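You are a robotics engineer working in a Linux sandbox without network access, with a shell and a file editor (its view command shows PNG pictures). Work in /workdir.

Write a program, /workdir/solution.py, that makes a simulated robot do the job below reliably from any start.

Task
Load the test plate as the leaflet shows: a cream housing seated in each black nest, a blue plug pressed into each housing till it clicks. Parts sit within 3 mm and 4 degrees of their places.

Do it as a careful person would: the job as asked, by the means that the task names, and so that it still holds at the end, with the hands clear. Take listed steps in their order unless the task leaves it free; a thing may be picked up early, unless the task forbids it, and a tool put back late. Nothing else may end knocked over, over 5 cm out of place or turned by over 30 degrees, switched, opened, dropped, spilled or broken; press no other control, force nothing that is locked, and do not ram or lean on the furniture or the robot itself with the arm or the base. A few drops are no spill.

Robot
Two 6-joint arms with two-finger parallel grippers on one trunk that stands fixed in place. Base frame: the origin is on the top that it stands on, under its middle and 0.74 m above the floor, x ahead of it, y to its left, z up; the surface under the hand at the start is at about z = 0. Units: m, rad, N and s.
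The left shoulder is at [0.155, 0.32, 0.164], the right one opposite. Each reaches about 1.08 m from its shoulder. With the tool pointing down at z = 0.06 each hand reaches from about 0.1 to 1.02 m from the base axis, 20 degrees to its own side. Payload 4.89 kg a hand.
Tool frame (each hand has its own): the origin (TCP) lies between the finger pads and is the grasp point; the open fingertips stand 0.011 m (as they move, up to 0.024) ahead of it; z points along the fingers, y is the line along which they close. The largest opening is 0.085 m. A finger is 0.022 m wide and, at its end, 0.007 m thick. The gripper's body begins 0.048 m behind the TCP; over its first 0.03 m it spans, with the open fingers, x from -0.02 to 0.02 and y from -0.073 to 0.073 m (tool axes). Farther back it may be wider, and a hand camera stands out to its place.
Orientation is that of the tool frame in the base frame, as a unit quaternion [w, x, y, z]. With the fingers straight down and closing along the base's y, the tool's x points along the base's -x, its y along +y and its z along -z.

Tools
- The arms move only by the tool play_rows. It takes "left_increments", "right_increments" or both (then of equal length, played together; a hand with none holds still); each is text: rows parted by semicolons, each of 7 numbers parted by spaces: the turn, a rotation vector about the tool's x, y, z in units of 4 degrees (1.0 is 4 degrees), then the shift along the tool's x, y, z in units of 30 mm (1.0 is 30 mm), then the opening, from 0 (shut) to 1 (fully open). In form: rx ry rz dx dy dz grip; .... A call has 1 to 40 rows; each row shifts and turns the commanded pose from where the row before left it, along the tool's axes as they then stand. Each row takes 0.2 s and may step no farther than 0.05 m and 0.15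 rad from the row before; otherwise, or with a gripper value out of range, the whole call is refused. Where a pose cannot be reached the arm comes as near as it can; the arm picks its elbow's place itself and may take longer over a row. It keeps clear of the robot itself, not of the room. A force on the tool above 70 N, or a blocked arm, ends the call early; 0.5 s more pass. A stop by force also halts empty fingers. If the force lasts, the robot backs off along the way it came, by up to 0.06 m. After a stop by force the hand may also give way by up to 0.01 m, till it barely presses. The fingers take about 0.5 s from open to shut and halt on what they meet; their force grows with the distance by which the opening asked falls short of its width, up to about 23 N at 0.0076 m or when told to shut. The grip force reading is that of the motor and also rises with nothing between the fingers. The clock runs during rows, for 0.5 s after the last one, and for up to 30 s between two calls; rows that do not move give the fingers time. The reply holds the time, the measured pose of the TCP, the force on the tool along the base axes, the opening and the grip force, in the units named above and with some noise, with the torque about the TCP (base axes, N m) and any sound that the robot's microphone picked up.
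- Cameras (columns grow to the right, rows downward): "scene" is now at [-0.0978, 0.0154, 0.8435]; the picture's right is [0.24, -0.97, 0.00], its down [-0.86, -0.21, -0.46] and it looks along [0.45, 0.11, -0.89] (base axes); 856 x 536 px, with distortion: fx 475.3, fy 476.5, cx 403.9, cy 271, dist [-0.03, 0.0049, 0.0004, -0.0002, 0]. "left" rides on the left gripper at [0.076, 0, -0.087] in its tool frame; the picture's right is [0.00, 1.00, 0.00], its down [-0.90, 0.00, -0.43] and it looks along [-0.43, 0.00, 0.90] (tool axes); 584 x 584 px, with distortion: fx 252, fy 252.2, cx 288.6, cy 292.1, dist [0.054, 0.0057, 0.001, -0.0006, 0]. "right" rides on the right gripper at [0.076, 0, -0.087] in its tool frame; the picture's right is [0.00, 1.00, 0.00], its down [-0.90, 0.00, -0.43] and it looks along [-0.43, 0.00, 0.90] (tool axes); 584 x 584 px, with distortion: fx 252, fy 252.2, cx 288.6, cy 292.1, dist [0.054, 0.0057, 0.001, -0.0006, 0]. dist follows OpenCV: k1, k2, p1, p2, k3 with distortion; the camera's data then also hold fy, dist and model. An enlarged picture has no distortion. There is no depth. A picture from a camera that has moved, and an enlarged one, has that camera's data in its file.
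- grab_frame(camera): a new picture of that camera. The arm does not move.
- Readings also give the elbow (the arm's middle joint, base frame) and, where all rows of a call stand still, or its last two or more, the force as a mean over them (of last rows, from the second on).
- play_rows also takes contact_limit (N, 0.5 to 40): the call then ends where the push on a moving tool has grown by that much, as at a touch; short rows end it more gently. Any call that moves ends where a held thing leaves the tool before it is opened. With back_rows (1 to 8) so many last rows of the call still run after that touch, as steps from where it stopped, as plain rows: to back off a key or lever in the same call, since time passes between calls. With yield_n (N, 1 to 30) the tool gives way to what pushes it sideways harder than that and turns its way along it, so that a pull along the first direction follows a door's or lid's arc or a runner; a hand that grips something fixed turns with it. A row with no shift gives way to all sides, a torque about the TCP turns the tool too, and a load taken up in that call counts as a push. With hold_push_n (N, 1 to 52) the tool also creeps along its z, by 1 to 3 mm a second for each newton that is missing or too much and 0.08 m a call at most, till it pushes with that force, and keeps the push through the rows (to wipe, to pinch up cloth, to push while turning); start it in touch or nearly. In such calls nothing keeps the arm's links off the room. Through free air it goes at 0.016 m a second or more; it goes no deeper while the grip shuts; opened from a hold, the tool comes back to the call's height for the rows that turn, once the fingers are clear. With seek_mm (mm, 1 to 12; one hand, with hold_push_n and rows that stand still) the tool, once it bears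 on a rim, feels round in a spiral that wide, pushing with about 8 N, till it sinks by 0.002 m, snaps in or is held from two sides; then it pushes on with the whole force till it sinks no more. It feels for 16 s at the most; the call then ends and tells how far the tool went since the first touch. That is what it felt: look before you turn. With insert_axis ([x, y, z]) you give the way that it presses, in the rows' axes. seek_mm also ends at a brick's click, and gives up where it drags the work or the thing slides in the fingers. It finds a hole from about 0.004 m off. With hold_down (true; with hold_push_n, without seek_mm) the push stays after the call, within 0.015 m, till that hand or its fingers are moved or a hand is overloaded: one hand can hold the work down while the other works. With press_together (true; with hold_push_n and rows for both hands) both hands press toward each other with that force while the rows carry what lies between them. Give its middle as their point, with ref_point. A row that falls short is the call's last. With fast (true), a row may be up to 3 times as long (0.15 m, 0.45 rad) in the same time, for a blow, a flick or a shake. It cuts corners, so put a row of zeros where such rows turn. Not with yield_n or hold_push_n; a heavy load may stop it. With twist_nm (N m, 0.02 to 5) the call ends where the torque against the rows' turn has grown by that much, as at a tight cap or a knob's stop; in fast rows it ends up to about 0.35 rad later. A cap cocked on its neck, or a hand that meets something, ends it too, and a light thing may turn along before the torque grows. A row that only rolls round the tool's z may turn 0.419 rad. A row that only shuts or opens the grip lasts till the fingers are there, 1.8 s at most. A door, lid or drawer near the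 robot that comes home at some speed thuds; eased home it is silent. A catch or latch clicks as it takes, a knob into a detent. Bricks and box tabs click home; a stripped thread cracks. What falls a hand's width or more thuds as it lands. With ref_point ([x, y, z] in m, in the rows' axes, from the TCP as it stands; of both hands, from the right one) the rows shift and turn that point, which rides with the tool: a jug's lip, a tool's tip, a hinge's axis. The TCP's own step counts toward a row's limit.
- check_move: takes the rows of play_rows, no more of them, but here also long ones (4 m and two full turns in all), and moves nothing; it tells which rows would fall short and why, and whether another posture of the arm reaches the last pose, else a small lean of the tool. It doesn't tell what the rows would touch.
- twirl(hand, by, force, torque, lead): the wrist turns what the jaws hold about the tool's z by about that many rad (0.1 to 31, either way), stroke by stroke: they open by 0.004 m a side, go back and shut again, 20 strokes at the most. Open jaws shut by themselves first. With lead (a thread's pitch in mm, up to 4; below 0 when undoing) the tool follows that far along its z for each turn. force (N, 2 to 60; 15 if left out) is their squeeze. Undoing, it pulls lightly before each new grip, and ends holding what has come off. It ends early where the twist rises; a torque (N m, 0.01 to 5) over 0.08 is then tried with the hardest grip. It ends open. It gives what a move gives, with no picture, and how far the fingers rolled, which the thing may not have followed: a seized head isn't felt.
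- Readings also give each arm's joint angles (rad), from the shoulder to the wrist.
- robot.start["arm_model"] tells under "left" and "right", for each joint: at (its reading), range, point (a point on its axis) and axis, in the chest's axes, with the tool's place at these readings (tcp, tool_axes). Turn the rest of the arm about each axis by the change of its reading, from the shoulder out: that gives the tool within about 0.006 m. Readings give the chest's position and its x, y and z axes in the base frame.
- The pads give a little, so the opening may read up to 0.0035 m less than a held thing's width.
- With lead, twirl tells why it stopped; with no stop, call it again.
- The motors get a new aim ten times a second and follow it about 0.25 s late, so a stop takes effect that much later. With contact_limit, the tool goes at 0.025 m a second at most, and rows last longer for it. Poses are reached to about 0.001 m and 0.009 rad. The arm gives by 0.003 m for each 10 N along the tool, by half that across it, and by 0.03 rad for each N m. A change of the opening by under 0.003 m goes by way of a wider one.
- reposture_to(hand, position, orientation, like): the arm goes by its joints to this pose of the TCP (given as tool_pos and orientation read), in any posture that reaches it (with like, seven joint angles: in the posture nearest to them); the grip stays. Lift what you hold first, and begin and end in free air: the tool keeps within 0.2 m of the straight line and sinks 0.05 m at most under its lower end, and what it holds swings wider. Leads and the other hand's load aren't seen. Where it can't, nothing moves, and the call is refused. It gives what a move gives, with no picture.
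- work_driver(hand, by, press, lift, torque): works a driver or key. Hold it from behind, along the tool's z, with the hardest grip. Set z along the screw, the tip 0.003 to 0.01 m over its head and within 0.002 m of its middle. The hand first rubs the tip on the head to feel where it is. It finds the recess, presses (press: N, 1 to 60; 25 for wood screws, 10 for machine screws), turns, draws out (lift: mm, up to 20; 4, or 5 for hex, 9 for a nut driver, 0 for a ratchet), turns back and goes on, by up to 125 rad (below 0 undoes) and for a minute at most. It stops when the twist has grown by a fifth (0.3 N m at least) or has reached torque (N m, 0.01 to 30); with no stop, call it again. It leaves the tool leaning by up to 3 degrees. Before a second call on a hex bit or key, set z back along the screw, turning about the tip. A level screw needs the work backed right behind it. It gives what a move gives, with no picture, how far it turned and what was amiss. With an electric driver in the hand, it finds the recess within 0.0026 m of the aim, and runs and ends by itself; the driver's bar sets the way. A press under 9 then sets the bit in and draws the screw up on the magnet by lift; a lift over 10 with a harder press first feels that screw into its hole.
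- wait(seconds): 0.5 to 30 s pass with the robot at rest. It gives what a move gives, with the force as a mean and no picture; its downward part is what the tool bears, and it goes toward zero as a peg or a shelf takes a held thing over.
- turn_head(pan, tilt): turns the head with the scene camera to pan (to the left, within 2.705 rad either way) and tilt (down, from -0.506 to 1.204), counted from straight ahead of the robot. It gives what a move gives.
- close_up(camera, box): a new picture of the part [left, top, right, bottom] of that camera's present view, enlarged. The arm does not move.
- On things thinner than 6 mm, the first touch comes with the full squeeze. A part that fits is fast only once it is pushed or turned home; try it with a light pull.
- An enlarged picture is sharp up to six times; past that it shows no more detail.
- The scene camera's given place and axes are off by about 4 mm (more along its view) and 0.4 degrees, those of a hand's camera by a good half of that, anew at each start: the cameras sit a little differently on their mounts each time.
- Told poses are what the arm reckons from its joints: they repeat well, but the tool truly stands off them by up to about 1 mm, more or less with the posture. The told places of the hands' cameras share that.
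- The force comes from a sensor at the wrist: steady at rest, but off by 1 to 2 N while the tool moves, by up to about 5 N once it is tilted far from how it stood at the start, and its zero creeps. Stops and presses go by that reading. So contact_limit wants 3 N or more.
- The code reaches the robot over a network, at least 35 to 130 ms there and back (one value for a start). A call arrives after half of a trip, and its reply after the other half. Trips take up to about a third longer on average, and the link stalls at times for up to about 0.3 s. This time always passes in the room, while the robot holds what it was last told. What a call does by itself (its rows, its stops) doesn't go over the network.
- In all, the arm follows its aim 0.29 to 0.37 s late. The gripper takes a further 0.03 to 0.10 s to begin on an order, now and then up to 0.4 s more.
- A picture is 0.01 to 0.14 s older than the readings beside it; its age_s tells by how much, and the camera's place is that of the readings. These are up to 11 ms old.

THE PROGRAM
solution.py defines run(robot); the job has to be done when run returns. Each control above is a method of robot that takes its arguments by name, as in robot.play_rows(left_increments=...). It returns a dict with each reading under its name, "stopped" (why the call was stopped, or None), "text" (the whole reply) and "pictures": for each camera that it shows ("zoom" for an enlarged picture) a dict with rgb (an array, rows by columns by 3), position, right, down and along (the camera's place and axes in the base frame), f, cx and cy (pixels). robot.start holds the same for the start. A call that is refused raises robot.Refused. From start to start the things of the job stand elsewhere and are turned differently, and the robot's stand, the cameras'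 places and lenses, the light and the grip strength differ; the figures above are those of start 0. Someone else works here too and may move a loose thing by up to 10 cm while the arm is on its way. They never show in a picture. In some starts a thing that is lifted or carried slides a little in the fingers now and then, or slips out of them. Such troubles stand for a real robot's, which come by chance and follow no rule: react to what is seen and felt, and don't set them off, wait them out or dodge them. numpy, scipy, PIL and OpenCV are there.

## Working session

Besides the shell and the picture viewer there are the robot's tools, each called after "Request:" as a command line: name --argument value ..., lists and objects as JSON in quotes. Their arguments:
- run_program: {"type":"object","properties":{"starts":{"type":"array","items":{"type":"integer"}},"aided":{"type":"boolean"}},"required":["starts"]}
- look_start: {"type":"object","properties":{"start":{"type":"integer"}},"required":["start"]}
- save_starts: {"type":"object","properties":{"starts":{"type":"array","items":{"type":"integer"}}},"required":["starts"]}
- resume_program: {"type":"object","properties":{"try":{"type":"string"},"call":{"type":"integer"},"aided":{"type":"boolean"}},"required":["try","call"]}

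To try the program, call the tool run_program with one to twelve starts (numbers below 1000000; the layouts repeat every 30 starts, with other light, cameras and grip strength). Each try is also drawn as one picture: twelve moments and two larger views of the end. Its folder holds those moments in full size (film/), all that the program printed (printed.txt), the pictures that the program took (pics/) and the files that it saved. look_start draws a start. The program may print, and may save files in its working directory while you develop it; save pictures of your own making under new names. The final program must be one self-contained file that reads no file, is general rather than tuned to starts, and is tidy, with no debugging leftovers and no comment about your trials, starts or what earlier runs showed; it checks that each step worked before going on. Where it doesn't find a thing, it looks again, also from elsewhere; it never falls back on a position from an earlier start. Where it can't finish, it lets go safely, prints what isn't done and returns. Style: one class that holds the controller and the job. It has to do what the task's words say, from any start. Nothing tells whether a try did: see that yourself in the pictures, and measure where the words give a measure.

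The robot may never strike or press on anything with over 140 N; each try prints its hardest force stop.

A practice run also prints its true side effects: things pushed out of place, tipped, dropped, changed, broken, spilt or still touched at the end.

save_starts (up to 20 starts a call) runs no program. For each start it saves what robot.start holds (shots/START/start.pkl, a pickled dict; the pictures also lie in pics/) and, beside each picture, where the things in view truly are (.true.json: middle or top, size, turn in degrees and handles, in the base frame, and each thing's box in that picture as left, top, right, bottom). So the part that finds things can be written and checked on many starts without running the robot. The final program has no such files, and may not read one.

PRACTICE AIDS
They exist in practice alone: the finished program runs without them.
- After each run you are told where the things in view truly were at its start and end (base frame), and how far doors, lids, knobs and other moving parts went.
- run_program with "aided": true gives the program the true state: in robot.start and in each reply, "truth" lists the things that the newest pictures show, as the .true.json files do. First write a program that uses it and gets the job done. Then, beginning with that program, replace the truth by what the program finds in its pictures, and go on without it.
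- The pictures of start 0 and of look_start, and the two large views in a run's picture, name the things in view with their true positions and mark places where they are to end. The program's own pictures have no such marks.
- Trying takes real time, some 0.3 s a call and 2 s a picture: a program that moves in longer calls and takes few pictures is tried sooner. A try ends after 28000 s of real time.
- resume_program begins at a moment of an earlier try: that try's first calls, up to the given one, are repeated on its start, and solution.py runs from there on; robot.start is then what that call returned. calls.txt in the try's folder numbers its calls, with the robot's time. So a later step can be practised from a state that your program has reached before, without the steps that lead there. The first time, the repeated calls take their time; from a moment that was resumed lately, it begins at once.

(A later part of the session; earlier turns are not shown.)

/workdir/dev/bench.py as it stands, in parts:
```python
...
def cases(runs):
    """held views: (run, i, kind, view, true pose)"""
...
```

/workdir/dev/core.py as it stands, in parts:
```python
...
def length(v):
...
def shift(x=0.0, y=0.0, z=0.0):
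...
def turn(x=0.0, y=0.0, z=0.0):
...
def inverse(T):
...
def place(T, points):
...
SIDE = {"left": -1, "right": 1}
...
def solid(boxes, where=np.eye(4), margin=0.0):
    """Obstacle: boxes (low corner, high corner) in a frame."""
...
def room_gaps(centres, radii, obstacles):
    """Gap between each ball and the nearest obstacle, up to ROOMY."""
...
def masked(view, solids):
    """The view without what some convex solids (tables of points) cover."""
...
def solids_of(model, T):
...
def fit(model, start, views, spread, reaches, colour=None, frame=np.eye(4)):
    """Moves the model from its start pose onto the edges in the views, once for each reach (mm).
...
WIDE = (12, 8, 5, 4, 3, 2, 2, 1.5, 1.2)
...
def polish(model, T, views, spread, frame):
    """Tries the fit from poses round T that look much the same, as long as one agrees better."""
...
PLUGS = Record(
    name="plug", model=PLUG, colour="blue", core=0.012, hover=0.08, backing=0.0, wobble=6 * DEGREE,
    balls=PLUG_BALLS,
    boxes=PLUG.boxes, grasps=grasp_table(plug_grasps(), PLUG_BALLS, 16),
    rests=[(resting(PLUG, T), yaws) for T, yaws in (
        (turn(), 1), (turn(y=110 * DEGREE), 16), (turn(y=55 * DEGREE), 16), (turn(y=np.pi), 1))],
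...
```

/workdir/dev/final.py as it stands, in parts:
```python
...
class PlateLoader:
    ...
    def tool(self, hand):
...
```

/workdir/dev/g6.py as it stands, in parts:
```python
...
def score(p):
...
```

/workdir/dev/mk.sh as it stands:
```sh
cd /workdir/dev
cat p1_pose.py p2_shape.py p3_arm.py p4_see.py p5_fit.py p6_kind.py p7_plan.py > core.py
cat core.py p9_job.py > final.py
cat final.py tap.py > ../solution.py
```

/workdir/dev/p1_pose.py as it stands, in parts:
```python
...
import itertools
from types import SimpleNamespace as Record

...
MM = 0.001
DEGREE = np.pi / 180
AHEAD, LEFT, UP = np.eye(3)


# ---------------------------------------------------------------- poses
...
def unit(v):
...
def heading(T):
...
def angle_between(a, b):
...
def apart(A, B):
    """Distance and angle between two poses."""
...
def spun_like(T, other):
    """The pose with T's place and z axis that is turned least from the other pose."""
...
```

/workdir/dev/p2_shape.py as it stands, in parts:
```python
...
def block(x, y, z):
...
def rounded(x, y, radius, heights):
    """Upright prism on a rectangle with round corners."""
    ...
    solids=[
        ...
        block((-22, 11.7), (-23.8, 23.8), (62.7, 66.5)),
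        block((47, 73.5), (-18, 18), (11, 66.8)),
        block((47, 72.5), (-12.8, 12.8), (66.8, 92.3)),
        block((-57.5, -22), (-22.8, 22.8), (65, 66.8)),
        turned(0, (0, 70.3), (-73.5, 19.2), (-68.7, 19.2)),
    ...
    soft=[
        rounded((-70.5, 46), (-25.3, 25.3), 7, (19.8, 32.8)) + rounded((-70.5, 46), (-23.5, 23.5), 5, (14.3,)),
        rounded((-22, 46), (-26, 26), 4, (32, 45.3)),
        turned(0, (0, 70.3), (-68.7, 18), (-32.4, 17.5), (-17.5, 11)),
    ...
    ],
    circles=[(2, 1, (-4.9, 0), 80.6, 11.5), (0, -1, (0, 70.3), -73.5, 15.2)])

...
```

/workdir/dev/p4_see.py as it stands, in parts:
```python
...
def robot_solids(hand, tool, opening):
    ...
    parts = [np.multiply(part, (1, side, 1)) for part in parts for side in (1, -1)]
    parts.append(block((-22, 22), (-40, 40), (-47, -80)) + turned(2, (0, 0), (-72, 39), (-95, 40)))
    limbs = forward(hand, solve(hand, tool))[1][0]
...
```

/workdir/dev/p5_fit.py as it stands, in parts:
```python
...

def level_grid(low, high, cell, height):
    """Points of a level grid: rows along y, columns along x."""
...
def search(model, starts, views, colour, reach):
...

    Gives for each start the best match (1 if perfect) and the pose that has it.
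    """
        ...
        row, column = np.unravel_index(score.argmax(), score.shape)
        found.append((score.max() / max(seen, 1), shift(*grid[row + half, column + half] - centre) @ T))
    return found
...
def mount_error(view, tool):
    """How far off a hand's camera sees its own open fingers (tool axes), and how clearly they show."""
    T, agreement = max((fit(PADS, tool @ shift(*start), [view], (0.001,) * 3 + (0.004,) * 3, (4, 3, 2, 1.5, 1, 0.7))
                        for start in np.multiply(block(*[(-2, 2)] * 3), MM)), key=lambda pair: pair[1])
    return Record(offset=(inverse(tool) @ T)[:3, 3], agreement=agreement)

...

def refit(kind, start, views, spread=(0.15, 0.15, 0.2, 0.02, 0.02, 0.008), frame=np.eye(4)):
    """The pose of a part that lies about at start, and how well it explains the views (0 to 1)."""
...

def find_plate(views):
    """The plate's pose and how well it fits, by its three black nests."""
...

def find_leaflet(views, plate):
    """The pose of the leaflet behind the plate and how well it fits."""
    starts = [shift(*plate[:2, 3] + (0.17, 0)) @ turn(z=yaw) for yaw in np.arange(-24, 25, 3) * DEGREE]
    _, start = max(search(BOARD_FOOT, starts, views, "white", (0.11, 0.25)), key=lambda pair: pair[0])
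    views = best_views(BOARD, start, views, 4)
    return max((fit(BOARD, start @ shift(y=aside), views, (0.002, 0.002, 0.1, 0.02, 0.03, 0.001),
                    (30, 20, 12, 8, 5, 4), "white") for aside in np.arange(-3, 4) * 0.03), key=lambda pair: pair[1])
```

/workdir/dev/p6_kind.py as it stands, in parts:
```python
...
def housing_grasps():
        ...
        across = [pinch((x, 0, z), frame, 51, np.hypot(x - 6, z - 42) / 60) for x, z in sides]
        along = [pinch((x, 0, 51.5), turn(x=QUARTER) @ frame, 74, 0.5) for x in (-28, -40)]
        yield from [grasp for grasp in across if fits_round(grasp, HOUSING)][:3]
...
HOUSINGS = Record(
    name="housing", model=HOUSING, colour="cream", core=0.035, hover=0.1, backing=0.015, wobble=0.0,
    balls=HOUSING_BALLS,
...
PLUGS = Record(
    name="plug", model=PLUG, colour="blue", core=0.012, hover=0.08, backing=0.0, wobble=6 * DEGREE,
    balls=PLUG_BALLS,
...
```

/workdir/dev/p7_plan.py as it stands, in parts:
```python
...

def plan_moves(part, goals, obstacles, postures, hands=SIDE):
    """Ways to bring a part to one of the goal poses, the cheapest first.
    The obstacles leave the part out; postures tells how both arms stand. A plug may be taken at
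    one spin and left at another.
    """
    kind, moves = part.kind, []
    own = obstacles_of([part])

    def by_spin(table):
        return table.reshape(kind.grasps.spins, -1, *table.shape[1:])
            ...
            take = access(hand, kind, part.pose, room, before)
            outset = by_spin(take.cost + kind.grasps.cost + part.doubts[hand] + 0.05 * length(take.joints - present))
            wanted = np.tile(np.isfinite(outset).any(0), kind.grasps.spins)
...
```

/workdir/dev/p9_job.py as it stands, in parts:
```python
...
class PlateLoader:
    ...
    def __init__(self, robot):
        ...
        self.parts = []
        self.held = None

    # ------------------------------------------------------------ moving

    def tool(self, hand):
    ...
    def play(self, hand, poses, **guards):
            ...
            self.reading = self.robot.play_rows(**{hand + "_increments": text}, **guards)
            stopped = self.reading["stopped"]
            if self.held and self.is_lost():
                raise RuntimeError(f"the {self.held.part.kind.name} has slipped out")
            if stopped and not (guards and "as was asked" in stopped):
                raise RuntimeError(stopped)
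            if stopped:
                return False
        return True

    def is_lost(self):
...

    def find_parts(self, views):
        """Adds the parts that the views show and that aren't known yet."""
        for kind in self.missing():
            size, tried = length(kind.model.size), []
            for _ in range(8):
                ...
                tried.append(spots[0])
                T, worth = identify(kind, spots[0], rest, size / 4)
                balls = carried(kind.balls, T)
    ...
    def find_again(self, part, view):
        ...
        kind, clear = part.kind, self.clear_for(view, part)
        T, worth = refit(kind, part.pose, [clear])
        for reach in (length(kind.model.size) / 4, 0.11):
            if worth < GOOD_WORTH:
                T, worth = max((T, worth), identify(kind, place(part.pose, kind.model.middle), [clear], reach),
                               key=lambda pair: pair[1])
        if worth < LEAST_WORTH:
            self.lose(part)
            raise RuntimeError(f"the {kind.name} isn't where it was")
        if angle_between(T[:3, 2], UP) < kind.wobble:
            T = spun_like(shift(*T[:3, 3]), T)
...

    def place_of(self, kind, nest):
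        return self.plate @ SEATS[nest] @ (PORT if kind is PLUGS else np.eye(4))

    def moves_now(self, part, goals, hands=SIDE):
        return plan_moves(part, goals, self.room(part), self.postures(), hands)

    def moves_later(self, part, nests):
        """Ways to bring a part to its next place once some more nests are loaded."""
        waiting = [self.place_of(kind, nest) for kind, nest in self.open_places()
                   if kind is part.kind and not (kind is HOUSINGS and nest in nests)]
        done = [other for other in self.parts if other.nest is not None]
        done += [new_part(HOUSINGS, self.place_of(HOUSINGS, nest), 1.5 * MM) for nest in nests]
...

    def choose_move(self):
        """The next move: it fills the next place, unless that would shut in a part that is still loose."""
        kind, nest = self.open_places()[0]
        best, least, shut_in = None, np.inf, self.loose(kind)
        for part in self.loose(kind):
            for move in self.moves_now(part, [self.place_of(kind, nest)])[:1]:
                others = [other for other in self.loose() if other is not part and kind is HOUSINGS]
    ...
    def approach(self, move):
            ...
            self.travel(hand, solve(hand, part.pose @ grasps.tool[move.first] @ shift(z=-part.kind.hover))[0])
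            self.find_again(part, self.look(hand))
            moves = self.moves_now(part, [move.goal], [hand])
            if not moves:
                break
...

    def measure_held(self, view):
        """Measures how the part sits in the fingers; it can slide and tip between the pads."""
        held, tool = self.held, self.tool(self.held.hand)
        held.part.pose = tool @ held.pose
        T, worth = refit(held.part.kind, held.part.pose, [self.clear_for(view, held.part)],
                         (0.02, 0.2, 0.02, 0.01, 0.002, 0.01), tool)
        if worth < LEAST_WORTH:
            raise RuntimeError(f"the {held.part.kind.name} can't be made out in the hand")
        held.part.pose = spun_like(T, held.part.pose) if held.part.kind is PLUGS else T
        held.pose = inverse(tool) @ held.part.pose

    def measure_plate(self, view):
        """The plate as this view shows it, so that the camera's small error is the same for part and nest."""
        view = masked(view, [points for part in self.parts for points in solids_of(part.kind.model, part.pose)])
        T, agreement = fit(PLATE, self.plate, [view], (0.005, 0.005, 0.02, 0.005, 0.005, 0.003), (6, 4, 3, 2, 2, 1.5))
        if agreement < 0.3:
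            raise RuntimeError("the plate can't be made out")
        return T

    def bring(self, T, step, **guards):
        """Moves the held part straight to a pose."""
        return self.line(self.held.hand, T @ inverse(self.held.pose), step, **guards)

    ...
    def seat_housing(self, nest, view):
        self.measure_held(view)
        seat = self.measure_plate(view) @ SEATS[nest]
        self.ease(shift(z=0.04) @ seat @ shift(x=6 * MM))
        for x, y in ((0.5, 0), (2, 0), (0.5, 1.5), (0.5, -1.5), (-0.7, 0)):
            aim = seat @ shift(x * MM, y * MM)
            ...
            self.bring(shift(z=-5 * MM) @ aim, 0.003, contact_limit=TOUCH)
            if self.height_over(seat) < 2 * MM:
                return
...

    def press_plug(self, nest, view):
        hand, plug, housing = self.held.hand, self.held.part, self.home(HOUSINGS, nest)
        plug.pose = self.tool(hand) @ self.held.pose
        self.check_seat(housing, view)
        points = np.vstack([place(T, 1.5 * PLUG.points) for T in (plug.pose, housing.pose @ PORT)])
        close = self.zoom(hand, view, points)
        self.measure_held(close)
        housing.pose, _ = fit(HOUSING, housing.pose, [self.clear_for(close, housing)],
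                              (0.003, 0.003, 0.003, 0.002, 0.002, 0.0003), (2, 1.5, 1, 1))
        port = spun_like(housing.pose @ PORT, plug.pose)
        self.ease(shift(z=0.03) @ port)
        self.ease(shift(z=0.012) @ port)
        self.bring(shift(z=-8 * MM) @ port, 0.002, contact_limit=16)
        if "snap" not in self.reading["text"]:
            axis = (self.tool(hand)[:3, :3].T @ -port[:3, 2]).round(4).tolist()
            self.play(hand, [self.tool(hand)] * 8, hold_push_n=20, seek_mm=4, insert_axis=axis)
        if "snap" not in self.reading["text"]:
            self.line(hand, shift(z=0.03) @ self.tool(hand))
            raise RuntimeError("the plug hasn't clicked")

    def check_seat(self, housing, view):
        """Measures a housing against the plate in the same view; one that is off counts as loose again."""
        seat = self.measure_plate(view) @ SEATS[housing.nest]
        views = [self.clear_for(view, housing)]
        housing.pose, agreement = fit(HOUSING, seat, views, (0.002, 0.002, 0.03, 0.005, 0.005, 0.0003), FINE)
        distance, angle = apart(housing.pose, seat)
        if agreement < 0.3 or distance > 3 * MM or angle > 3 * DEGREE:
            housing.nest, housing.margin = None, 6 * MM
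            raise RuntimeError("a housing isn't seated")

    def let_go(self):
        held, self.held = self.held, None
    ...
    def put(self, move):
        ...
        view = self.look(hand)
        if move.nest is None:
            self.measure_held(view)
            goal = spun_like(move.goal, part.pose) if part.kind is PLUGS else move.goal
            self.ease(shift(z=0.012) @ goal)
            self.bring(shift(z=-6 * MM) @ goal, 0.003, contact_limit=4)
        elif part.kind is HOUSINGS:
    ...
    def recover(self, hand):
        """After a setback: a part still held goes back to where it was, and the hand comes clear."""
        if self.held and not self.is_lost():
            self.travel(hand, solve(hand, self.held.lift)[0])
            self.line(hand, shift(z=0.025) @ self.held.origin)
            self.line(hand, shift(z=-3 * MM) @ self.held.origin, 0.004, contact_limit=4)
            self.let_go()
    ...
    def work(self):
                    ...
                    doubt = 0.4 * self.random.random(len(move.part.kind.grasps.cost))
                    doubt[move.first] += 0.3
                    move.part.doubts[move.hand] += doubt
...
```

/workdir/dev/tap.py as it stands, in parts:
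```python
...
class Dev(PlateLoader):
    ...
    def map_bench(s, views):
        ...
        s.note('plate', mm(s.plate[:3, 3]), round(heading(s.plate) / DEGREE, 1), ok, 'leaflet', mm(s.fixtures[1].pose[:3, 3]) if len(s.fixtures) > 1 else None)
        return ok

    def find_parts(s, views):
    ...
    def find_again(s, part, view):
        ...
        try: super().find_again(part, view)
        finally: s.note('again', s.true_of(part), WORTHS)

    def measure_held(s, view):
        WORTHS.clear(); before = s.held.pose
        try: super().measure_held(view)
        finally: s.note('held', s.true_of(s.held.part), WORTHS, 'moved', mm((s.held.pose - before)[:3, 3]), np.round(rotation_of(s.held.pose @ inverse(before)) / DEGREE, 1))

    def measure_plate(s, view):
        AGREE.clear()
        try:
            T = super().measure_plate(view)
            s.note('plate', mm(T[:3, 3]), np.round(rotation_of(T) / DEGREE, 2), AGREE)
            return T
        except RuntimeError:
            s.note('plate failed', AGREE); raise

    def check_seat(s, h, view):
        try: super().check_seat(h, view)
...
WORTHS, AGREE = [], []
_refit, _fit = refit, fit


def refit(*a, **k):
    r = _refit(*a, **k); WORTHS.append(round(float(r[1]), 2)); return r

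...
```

View /workdir/dev/a.png

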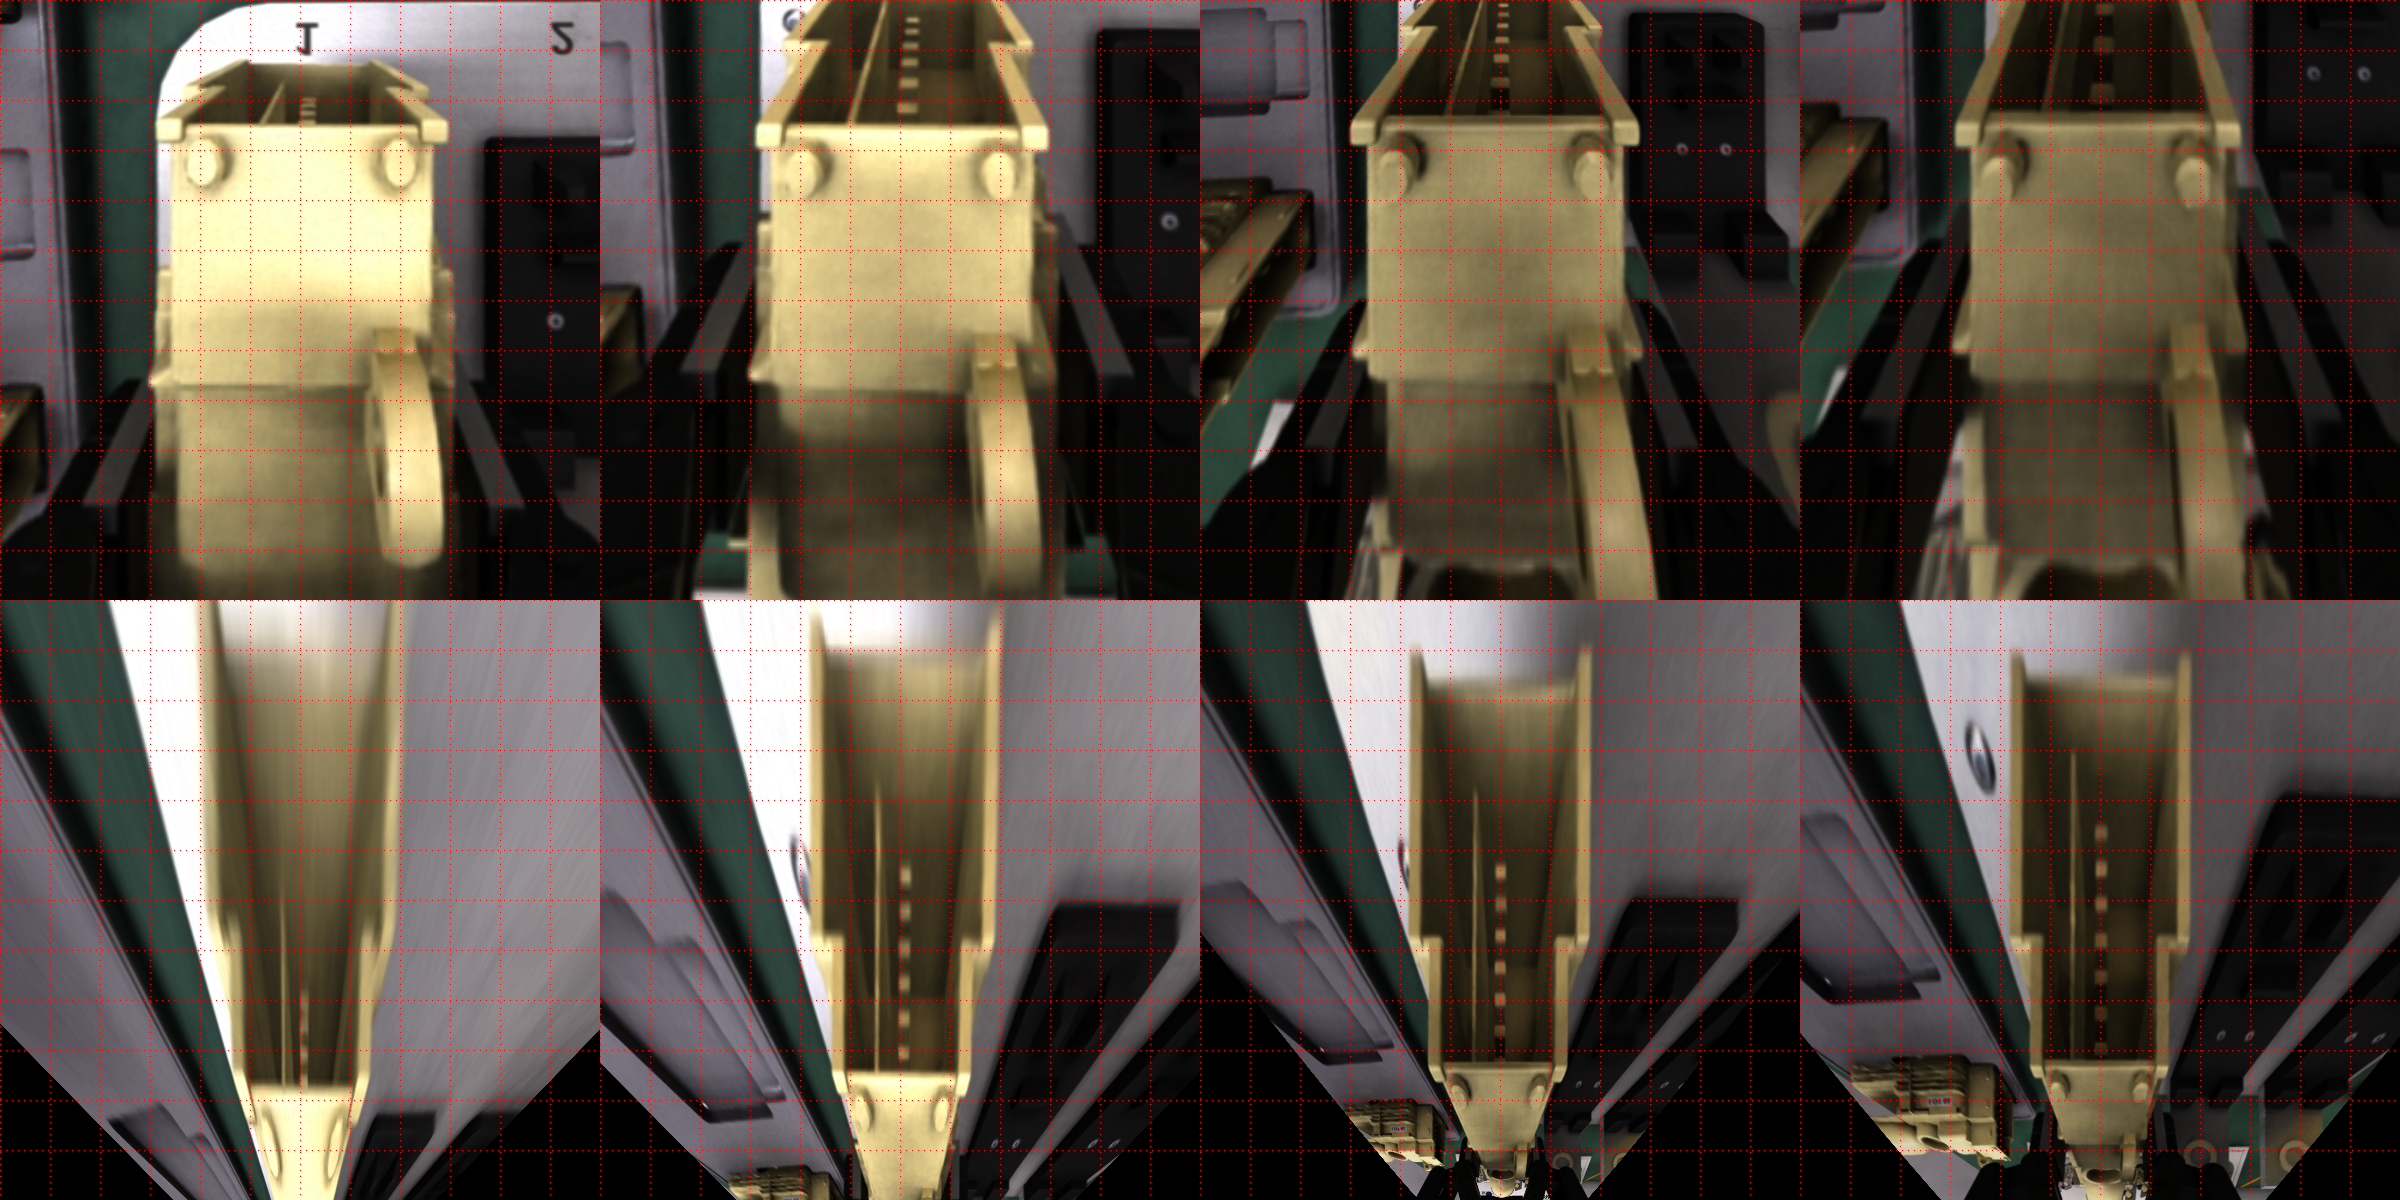

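```bash
cd /workdir/dev; python3 - <<'EOF'
s=open('p2_shape.py').read()
s=s.replace('''        block((47, 73.5), (-18, 18), (11, 66.8)),
        block((47, 72.5), (-12.8, 12.8), (66.8, 92.3)),
''','''        block((47, 72.5), (-12.9, 12.9), (90.8, 92.3)),
        *(block((71.2, 73.5), (side * y, side * (y + 2.3)), z)
          for side in (1, -1) for y, z in ((15.7, (11, 68.5)), (11.9, (67, 92.6)))),
''')
s=s.replace('''    soft=[
        rounded((-70.5, 46)''','''    soft=[
        block((47, 72.5), (-17, 17), (11, 67.3)),
        block((47, 72), (-12.8, 12.8), (60, 92)),
        rounded((-70.5, 46)''')
s=s.replace('''(0, -1, (0, 70.3), -73.5, 15.2)])''','''(0, -1, (0, 70.3), -73.5, 15.2),
             (2, 1, (69, -9.7), 94.5, 1.6), (2, 1, (69, 9.7), 94.5, 1.6)])''')
open('p2_shape.py','w').write(s)
EOF
sh mk.sh; cat > q2.py <<'EOF'
from bench import *
import time
C=list(cases(['019_start30','019_start31','019_start33']))
rng=np.random.default_rng(0);SP=(0.02, 0.2, 0.02, 0.01, 0.002, 0.01);ims=[]
for run,i,k,v,T0,n in C:
    if k is PLUGS: continue
    o=[];t=time.time()
    for rep in range(4):
        P=v.tool@shift(rng.uniform(-.009,.009),0,rng.uniform(-.009,.009))@turn(y=rng.uniform(-.15,.15))@inverse(v.tool)@T0
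        A,a=fit(k.model,P,[v],SP,WIDE,k.colour,v.tool)
        B,b=max((polish(k.model,S,[v],SP,v.tool) for S in (A,P)),key=lambda p:p[1])
        er=lambda T:length(place(T,k.model.middle)-place(T0,k.model.middle))*1000
        o.append(f'{er(A):4.1f}/{a:.2f} {er(B):4.1f}/{b:.2f}')
    print(run[-2:],i,k.name[0],' | '.join(o),round((time.time()-t)/4,1))
    if run[-2:]=='31' and i<100: ims.append(overlay(v,[(HOUSING,B,(255,0,0))],3)[300:1450,450:1300])
sheet(ims,'a.png',4,800)
EOF
time python3 q2.py
```

```text
30 25 h  1.7/0.68  1.6/0.75 |  1.6/0.70  1.6/0.75 |  1.5/0.74  1.6/0.75 |  4.1/0.48  1.6/0.75 1.9
30 41 h  2.0/0.60  1.7/0.76 |  1.8/0.75  1.7/0.76 |  1.9/0.72  1.7/0.76 |  1.8/0.75  1.7/0.76 1.8
30 56 h  0.8/0.67  0.8/0.68 |  4.9/0.51  0.8/0.68 |  5.3/0.50  0.7/0.68 |  5.2/0.51  0.7/0.68 1.8
31 25 h  0.7/0.73  0.7/0.73 |  0.7/0.73  0.7/0.73 |  0.7/0.73  0.7/0.73 |  2.0/0.51  0.7/0.73 1.4
31 43 h  3.5/0.49  0.9/0.69 |  0.8/0.67  0.9/0.69 |  6.9/0.47  0.8/0.69 | 10.6/0.43  0.9/0.69 2.3
31 62 h  0.6/0.75  0.6/0.76 |  0.6/0.75  0.6/0.76 |  0.6/0.75  0.6/0.76 |  3.9/0.46  0.6/0.75 2.3
31 93 h  0.8/0.68  0.8/0.68 |  0.8/0.69  0.8/0.69 |  0.8/0.68  0.8/0.69 |  0.8/0.68  0.8/0.68 1.8
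31 109 h  2.1/0.74  2.1/0.76 |  3.2/0.60  2.1/0.76 |  2.1/0.74  2.1/0.76 |  3.2/0.59  2.0/0.76 2.0
31 123 h  2.2/0.75  2.2/0.75 |  2.2/0.75  2.2/0.75 |  2.2/0.75  2.2/0.75 |  2.3/0.74  2.2/0.75 1.6
33 25 h  2.3/0.76  2.4/0.77 |  2.5/0.76  2.4/0.77 |  2.1/0.75  2.4/0.77 |  2.5/0.76  2.4/0.77 1.5
33 41 h  1.7/0.44  1.2/0.71 |  3.5/0.50  1.1/0.71 |  7.2/0.43  1.1/0.71 |  1.1/0.71  1.1/0.71 1.9
33 55 h  5.3/0.48  1.3/0.69 |  1.3/0.68  1.2/0.69 |  1.2/0.68  1.2/0.69 |  5.1/0.48  1.3/0.69 1.5
real	1m34.545s
user	1m33.873s
sys	0m0.888s
```

View /workdir/dev/a.png

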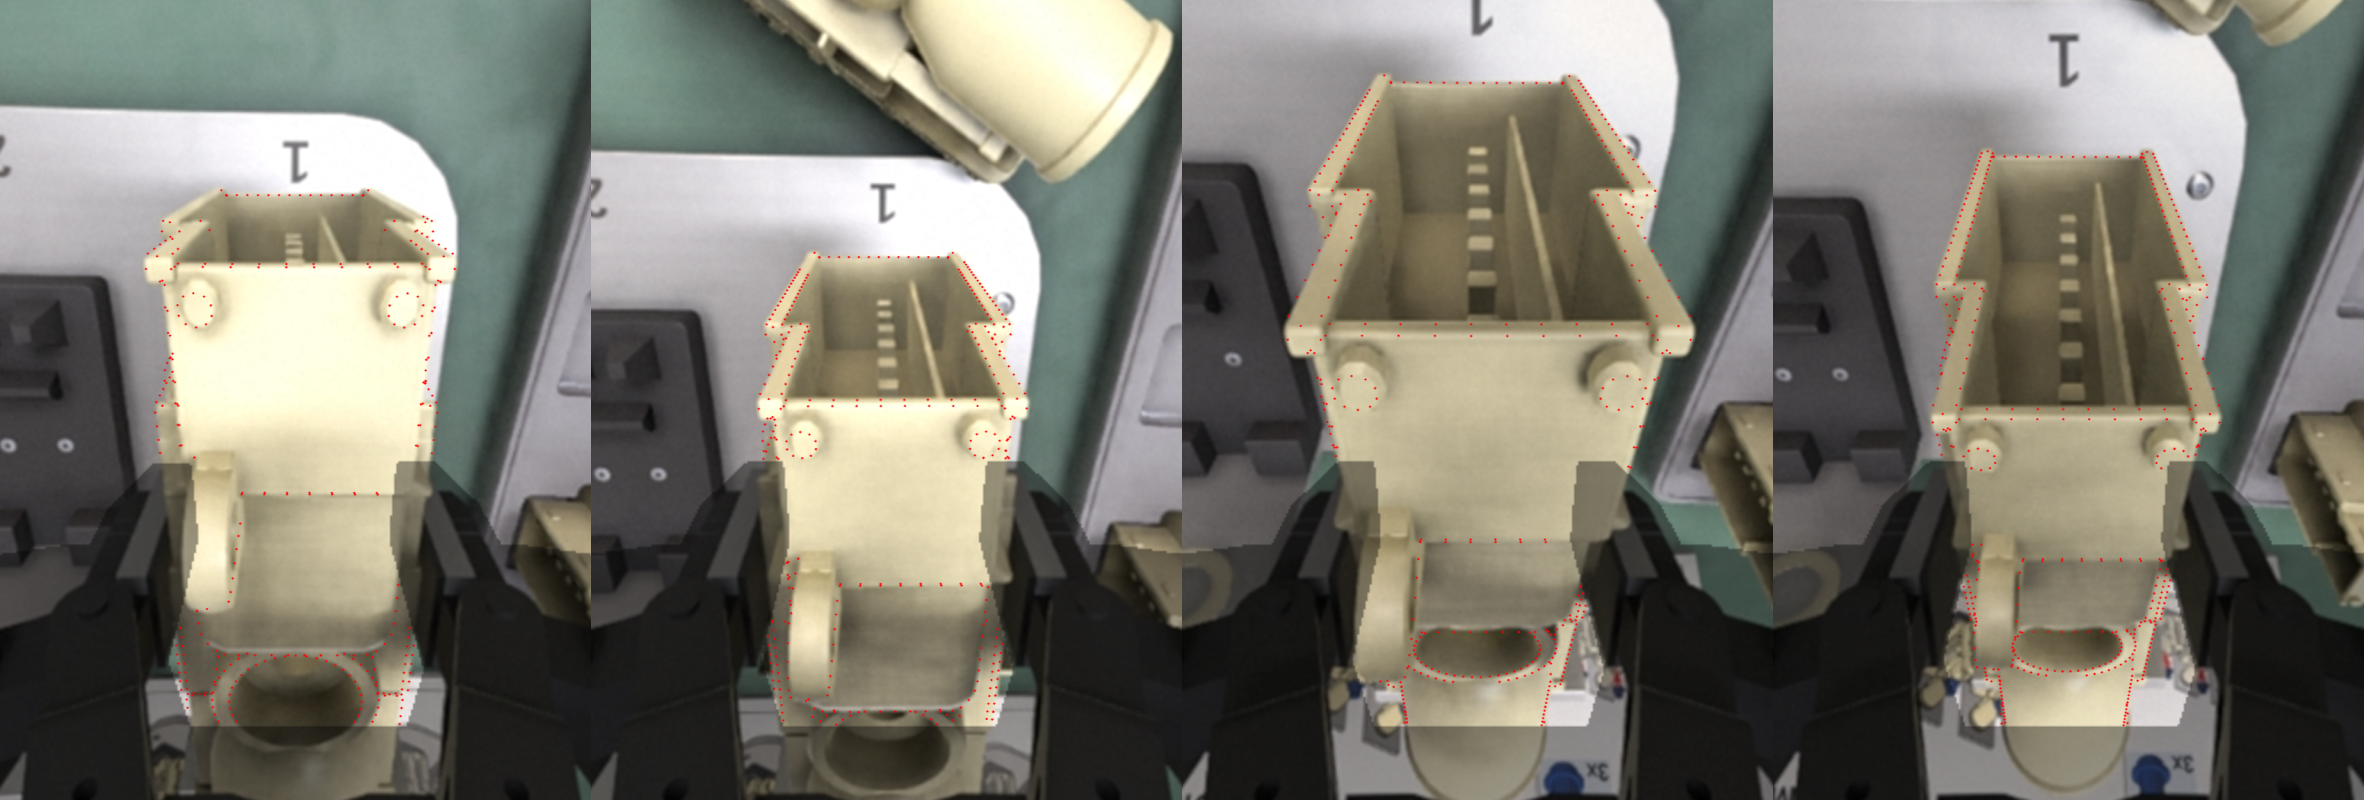

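```bash
cd /workdir/dev; python3 - <<'EOF'
def sub(s,a,b,new):
    i=s.index(a);j=s.index(b,i);return s[:i]+new+s[j:]
def rep(s,a,b):
    assert a in s,a
    return s.replace(a,b)
s=open('p4_see.py').read()
s=rep(s,"block((-22, 22), (-40, 40), (-47, -80))","block((-21, 21), (-40, 40), (-55, -80))")
open('p4_see.py','w').write(s)

s=open('p5_fit.py').read()
s=sub(s,'def refit(','CELL = ','''LOOSE = (0.15, 0.15, 0.2, 0.02, 0.02, 0.008)


def worth_of(kind, T, agreement, views):
    """How well a part at T explains the views (0 to 1): by its edges and by its colour."""
    return agreement * search(kind.model, [T], views, kind.colour, 2 * MM)[0][0]


def refit(kind, start, views):
    """The pose of a part that lies about at start, and its worth."""
    T, agreement = fit(kind.model, start, best_views(kind.model, start, views, 2), LOOSE, WIDE, kind.colour)
    return T, worth_of(kind, T, agreement, views)


def polish(model, T, view, spread, frame):
    """Tries the fit from poses that look much like T, tipped about the frame's y, while one agrees better."""
    best = fit(model, T, [view], spread, FINE, None, frame)
    for _ in range(3):
        T, agreement = best
        middle, axis = place(T, model.middle), frame[:3, 1]
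        ray = unit(middle - view.eye)
        starts = [shift(*middle + along * MM * ray + aside * MM * np.cross(ray, axis))
                  @ turn(*tip * axis) @ shift(*-middle) @ T
                  for along, aside, tip in block((-5, 0, 5), (0,), (-0.1, 0, 0.1)) + block((0,), (-4, 4), (0,))]
        best = max([best, *(fit(model, start, [view], spread, FINE, None, frame) for start in starts)], key=second)
        if best[1] < agreement + 0.02:
            break
    return best


def identify(kind, spot, levels, views, reach):
    """The pose in which a part lies near a spot, whichever way up and on one of the levels, and its worth."""
    def liking(pair):
        return pair[1] * (1 if pair[0][2, 2] > 0.9 else 0.85)

    starts = [shift(*spot[:2], level) @ turn(z=yaw) @ rest for level in levels for rest, yaws in kind.rests
              for yaw in np.arange(yaws) * 2 * np.pi / yaws]
    views = best_views(kind.model, starts[0], views, 3)
    found = sorted(((T, match) for match, T in search(kind.model, starts, views, kind.colour, reach)),
                   key=liking, reverse=True)
    tried, results = [], [(starts[0], 0.0)]
    for start, match in found:
        if match < max(0.13, 0.6 * found[0][1]) or len(tried) == 8 * len(levels):
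            break
        if all(apart(start, other)[1] > 0.6 or abs(start - other)[2, 3] > 0.01 for other in tried):
            tried.append(start)
            results.append(refit(kind, start, views))
    return max(results, key=liking)


''')
s=s.replace("key=lambda pair: pair[1]","key=second")
s=sub(s,'def find_plate(','def find_leaflet','''LEVEL = (1e-4, 1e-4, 0.05, 0.01, 0.01, 1e-5)


def find_plate(views):
    """The plate's pose and how well it fits, by its three black nests."""
    starts = [shift(0.35, 0.3) @ turn(z=yaw) for yaw in np.arange(-40, 41, 4) * DEGREE]
    match, start = max(search(NEST_TOPS, starts, views, "black", (0.3, 0.6)), key=lambda pair: pair[0])
    T, agreement = fit(PLATE, start, best_views(PLATE, start, views, 2), LEVEL, (10, 8, 6, 4, 3, 3, 2))
    return T, agreement * (match > 0.15)


''')
open('p5_fit.py','w').write(s)

s=open('p1_pose.py').read()
s=rep(s,'from types import','from operator import itemgetter\nfrom types import')
s=rep(s,'AHEAD, LEFT, UP = np.eye(3)\n','AHEAD, LEFT, UP = np.eye(3)\nsecond = itemgetter(1)\n')
open('p1_pose.py','w').write(s)

s=open('p6_kind.py').read()
s=rep(s,"74, 0.5) for x in (-28, -40)]","74, 0.5) for x in (-28, -40, -50, -58)]")
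open('p6_kind.py','w').write(s)
EOF
grep -n "second" p*.py | grep -v "^p1_geom\|key=second\|p9_" | cut -c1-140
```

```text
p1_pose.py:18:second = itemgetter(1)
p2_shape.py:37:                first, second = hull.equations[[face, other], :3]
p2_shape.py:38:                if other < face or first @ second > 0.9995:
p2_shape.py:42:                sharp = number < len(solids) and first @ second < 0.75
p2_shape.py:43:                rows += [[*(a + (b - a) * (k + 0.5) / count) * MM, *unit(b - a), *first, *second, sharp]
p5_fit.py:64:    points, along, first, second, sharp = np.split(model.edges, (3, 6, 9, 12), axis=1)
p5_fit.py:66:    facing = [(normal * (eye - points)).sum(1) > 0 for normal in (first, second)]
p5_fit.py:71:    points, normals, across = points[keep[usable]], (first + second)[keep[usable]], unit(across[usable])
p7_plan.py:114:                first, second = np.multiply(spins, costs.shape[2]) + grasp
p7_plan.py:117:                        part=part, goal=goal, hand=hand, cost=costs.min(), first=first, second=second,
p7_plan.py:118:                        lift=take.lifts[first], hover=leave.lifts[second],
p7_plan.py:119:                        postures={hand: leave.joints[second], other: parking}))
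```

```bash
cd /workdir/dev; python3 - <<'EOF'
import re
def sub(s,a,b,new):
    i=s.index(a);j=s.index(b,i);return s[:i]+new+s[j:]
def rep(s,a,b):
    assert a in s,a
    return s.replace(a,b)
s=open('p1_pose.py').read()
s=rep(s,'from operator import itemgetter\n','');s=rep(s,'second = itemgetter(1)\n','')
open('p1_pose.py','w').write(s)
s=open('p5_fit.py').read()
s=rep(s,'def level_grid(','''def best_of(pairs):
    """The pair (thing, score) with the highest score."""
    return max(pairs, key=lambda pair: pair[1])


def level_grid(''')
s=rep(s,"Gives for each start the best match (1 if perfect) and the pose that has it.","Gives for each start the best pose and its match (1 if perfect).")
s=rep(s,"found.append((score.max() / max(seen, 1), shift(*grid[row + half, column + half] - centre) @ T))","found.append((shift(*grid[row + half, column + half] - centre) @ T, score.max() / max(seen, 1)))")
s=sub(s,'    T, agreement = max((fit(PADS','    return Record(offset','''    T, agreement = best_of(fit(PADS, tool @ shift(*start), [view], (0.001,) * 3 + (0.004,) * 3, (4, 3, 2, 1.5, 1, 0.7))
                           for start in np.multiply(block(*[(-2, 2)] * 3), MM))
''')
s=rep(s,"kind.colour, 2 * MM)[0][0]","kind.colour, 2 * MM)[0][1]")
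s=rep(s,"best = max([best, *(fit(model, start, [view], spread, FINE, None, frame) for start in starts)], key=second)","best = best_of([best, *(fit(model, start, [view], spread, FINE, None, frame) for start in starts)])")
s=rep(s,"""sorted(((T, match) for match, T in search(kind.model, starts, views, kind.colour, reach)),
                   key=liking, reverse=True)""","sorted(search(kind.model, starts, views, kind.colour, reach), key=liking, reverse=True)")
s=rep(s,"""match, start = max(search(NEST_TOPS, starts, views, "black", (0.3, 0.6)), key=lambda pair: pair[0])""","""start, match = best_of(search(NEST_TOPS, starts, views, "black", (0.3, 0.6)))""")
s=rep(s,"""_, start = max(search(BOARD_FOOT, starts, views, "white", (0.11, 0.25)), key=lambda pair: pair[0])""","""start, _ = best_of(search(BOARD_FOOT, starts, views, "white", (0.11, 0.25)))""")
s=sub(s,"    return max((fit(BOARD","\n\n\n",'''    return best_of(fit(BOARD, start @ shift(y=aside), views, (0.002, 0.002, 0.1, 0.02, 0.03, 0.001),
                       (30, 20, 12, 8, 5, 4), "white") for aside in np.arange(-3, 4) * 0.03)''')
assert 'key=second' not in s
open('p5_fit.py','w').write(s)

s=open('p9_job.py').read()
s=rep(s,"        self.held = None\n\n    # ---","        self.held = None\n        self.clicked = False\n\n    # ---")
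s=sub(s,'            stopped = self.reading["stopped"]','        return True\n','''            stopped = self.reading["stopped"]
            self.clicked |= "snap" in self.reading["text"]
            if self.held and self.is_lost():
                raise RuntimeError(f"the {self.held.part.kind.name} has slipped out")
            if stopped and (not guards or "its limit" in stopped or "blocked" in stopped):
                raise RuntimeError(stopped)
            if stopped:
                return False
''')
s=rep(s,"T, worth = identify(kind, spots[0], rest, size / 4)","T, worth = identify(kind, spots[0], self.levels_at(spots[0]), rest, kind.reach)")
s=rep(s,"size, tried = length(kind.model.size), []","tried = []")
s=rep(s,"    def find_parts(",'''    def levels_at(self, spot):
        """The heights on which a part may lie at a spot: the bench, or the plate and its nests."""
        x, y, _ = place(inverse(self.plate), spot)
        return (0, 0.012, 0.031) if -0.15 < x < 0.09 and abs(y) < 0.19 else (0,)

    def find_parts(''')
s=sub(s,'        T, worth = refit(kind, part.pose, [clear])','        if worth < LEAST_WORTH:','''        T, worth = refit(kind, part.pose, [clear])
        spot = place(part.pose, kind.model.middle)
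        for reach in (kind.reach, 0.11):
            if worth < GOOD_WORTH:
                other, its_worth = identify(kind, spot, self.levels_at(spot), [clear], reach)
                T, worth = (other, its_worth) if its_worth > 1.15 * worth else (T, worth)
''')
s=rep(s,'''        if angle_between(T[:3, 2], UP) < kind.wobble:''','''        if kind is HOUSINGS:
            T, _ = polish(kind.model, T, clear, LOOSE, T)
        if angle_between(T[:3, 2], UP) < kind.wobble:''')
s=sub(s,'    def place_of(','    def moves_now','''    def place_of(self, kind, nest):
        housing = self.home(HOUSINGS, nest)
        seat = housing.pose if housing else self.plate @ SEATS[nest]
        return seat @ PORT if kind is PLUGS else seat

    def in_the_way(self, kind, nest):
        """The loose parts that lie where a part is to go."""
        balls = carried(kind.balls, self.place_of(kind, nest))
        return [part for part in self.loose() if room_gaps(balls[:, :3], balls[:, 3], obstacles_of([part])).min() < 2 * MM]

''')
s=rep(s,'''        best, least, shut_in = None, np.inf, self.loose(kind)
        for part in self.loose(kind):
''','''        blocking = self.in_the_way(kind, nest)
        best, least, shut_in = None, np.inf, blocking or self.loose(kind)
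        for part in self.loose(kind):
            if any(other is not part for other in blocking):
                continue
''')
s=rep(s,'''            self.find_again(part, self.look(hand))
            moves = self.moves_now(part, [move.goal], [hand])
''','''            self.find_again(part, self.look(hand))
            moves = plan_moves(part, [move.goal], self.room(part), self.postures(), [hand], move.first)
''')
s=sub(s,'    def measure_held(','    def bring(','''    def measure_held(self, view):
        """Measures how the part sits in the fingers; it can slide and tip between the pads."""
        held, kind, tool = self.held, self.held.part.kind, self.tool(self.held.hand)
        held.part.pose = start = tool @ held.pose
        view, spread = self.clear_for(view, held.part), (0.02, 0.2, 0.02, 0.01, 0.002, 0.01)
        rough, _ = fit(kind.model, start, [view], spread, WIDE, kind.colour, tool)
        T, agreement = best_of(polish(kind.model, T, view, spread, tool) for T in (start, rough))
        if agreement < 0.45:
            raise RuntimeError(f"the {kind.name} can't be made out in the hand")
        held.part.pose = spun_like(T, start) if kind is PLUGS else T
        held.pose = inverse(tool) @ held.part.pose

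    def measure_plate(self, view):
        """Measures the plate anew, so that the arm's small error is the same for part and nest."""
        view = masked(view, [points for part in self.parts for points in solids_of(part.kind.model, part.pose)])
        T, agreement = fit(PLATE, self.plate, [view], LEVEL, (6, 4, 3, 2, 2, 1.5))
        if agreement < 0.3 or apart(T, self.plate)[0] > 8 * MM:
            raise RuntimeError("the plate can't be made out")
        self.plate = T
        self.fixtures[0] = solid(PLATE.boxes, T)

''')
s=rep(s,"        seat = self.measure_plate(view) @ SEATS[nest]\n        self.ease(shift(z=0.04)","        self.measure_plate(view)\n        seat = self.place_of(HOUSINGS, nest)\n        self.ease(shift(z=0.04)")
s=rep(s,"self.height_over(seat) < 2 * MM","self.height_over(seat) < 2.5 * MM")
s=sub(s,'    def press_plug(','    def let_go(','''    def press_plug(self, nest, view):
        hand, plug, housing = self.held.hand, self.held.part, self.home(HOUSINGS, nest)
        plug.pose = self.tool(hand) @ self.held.pose
        self.check_place(housing, view)
        close = self.zoom(hand, view, np.vstack([place(T, 1.5 * PLUG.points) for T in (plug.pose, housing.pose @ PORT)]))
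        self.measure_held(close)
        housing.pose, _ = fit(HOUSING, housing.pose, [self.clear_for(close, housing)],
                              (1e-4, 1e-4, 0.003, 0.002, 0.002, 1e-5), (2, 1.5, 1, 1))
        port = spun_like(housing.pose @ PORT, plug.pose)
        self.ease(shift(z=0.03) @ port)
        self.ease(shift(z=0.013) @ port)
        self.clicked = False
        self.bring(shift(z=-8 * MM) @ port, 0.002, contact_limit=16)
        if not self.clicked:
            axis = (self.tool(hand)[:3, :3].T @ -port[:3, 2]).round(4).tolist()
            self.play(hand, [self.tool(hand)] * 8, hold_push_n=20, seek_mm=4, insert_axis=axis)
        if not self.clicked:
            raise RuntimeError("the plug hasn't clicked")

    def check_place(self, part, view):
        """Measures a part against its place; one that is off counts as loose again."""
        self.measure_plate(view)
        aim = self.plate @ SEATS[part.nest] if part.kind is HOUSINGS else self.place_of(PLUGS, part.nest)
        views = [self.clear_for(view, part)]
        part.pose, agreement = fit(part.kind.model, aim, views, (1e-4, 1e-4, 0.03, 0.005, 0.005, 1e-5), FINE)
        distance, angle = apart(part.pose, aim)
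        if worth_of(part.kind, part.pose, agreement, views) < LEAST_WORTH or distance > 3 * MM or angle > 3 * DEGREE:
            part.nest, part.margin = None, 6 * MM
            raise RuntimeError(f"a {part.kind.name} isn't in its place")

''')
s=rep(s,'''        if move.nest is None:
            self.find_again(part, self.look(hand))
        elif part.kind is HOUSINGS:
            self.check_seat(part, self.look(hand))
''','''        if move.nest is None:
            self.find_again(part, self.look(hand))
        else:
            self.check_place(part, self.look(hand))
''')
s=rep(s,'''        if self.held and not self.is_lost():
            self.travel''','''        if self.held and not self.is_lost():
            if self.tool(hand)[2, 3] > 0.06:
                self.line(hand, shift(z=0.025) @ self.tool(hand), 0.01, contact_limit=TOUCH)
            self.travel''')
s=rep(s,"doubt[move.first] += 0.3","doubt[move.first] += 0.4")
open('p9_job.py','w').write(s)

s=open('p7_plan.py').read()
s=rep(s,"def plan_moves(part, goals, obstacles, postures, hands=SIDE):","def plan_moves(part, goals, obstacles, postures, hands=SIDE, favoured=-1):")
s=rep(s,"    one spin and left at another.\n","    one spin and left at another. The favoured grasp is kept unless another is much better.\n")
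s=rep(s,"    own = obstacles_of([part])\n","    own = obstacles_of([part])\n    liking = kind.grasps.cost - 0.25 * (np.arange(len(kind.grasps.cost)) == favoured)\n")
s=rep(s,"take.cost + kind.grasps.cost + part.doubts","take.cost + liking + part.doubts")
open('p7_plan.py','w').write(s)
s=open('p6_kind.py').read()
s=rep(s,"core=0.035, hover","core=0.035, reach=0.047, hover");s=rep(s,"core=0.012, hover","core=0.012, reach=0.02, hover")
open('p6_kind.py','w').write(s)

t=open('tap.py').read()
t=sub(t,'    def measure_plate(','    def choose_move','''    def measure_plate(s, view):
        AGREE.clear()
        try: super().measure_plate(view)
        finally: s.note('plate', mm(s.plate[:2, 3]), round(heading(s.plate) / DEGREE, 2), AGREE)

    def check_place(s, h, view):
        try: super().check_place(h, view)
        finally: s.note('place', s.true_of(h), AGREE[-1:], WORTHS[-1:])

''')
t=rep(t,"s.true_of(s.held.part), WORTHS,","s.true_of(s.held.part), max(AGREE),")
t=rep(t,"WORTHS.clear(); before","AGREE.clear(); before")
t=rep(t,"_refit, _fit = refit, fit","_worth, _fit = worth_of, fit")
t=rep(t,"def refit(*a, **k):\n    r = _refit(*a, **k); WORTHS.append(round(float(r[1]), 2)); return r","def worth_of(*a):\n    r = _worth(*a); WORTHS.append(round(float(r), 2)); return r")
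t=rep(t,"s.true_of(part), WORTHS)","s.true_of(part), WORTHS[:1], sorted(WORTHS[1:])[::-1][:4])")
t=rep(t,"        return ok\n","        s.note('mounts', {h: (mm(m.offset), round(m.agreement, 2)) for h, m in s.mounts.items()})\n        return ok\n")
open('tap.py','w').write(t)
EOF
sh mk.sh; cd ..; python3 -c "import solution as s; print(len(s.HOUSINGS.grasps.cost))"
```

```text
159
```

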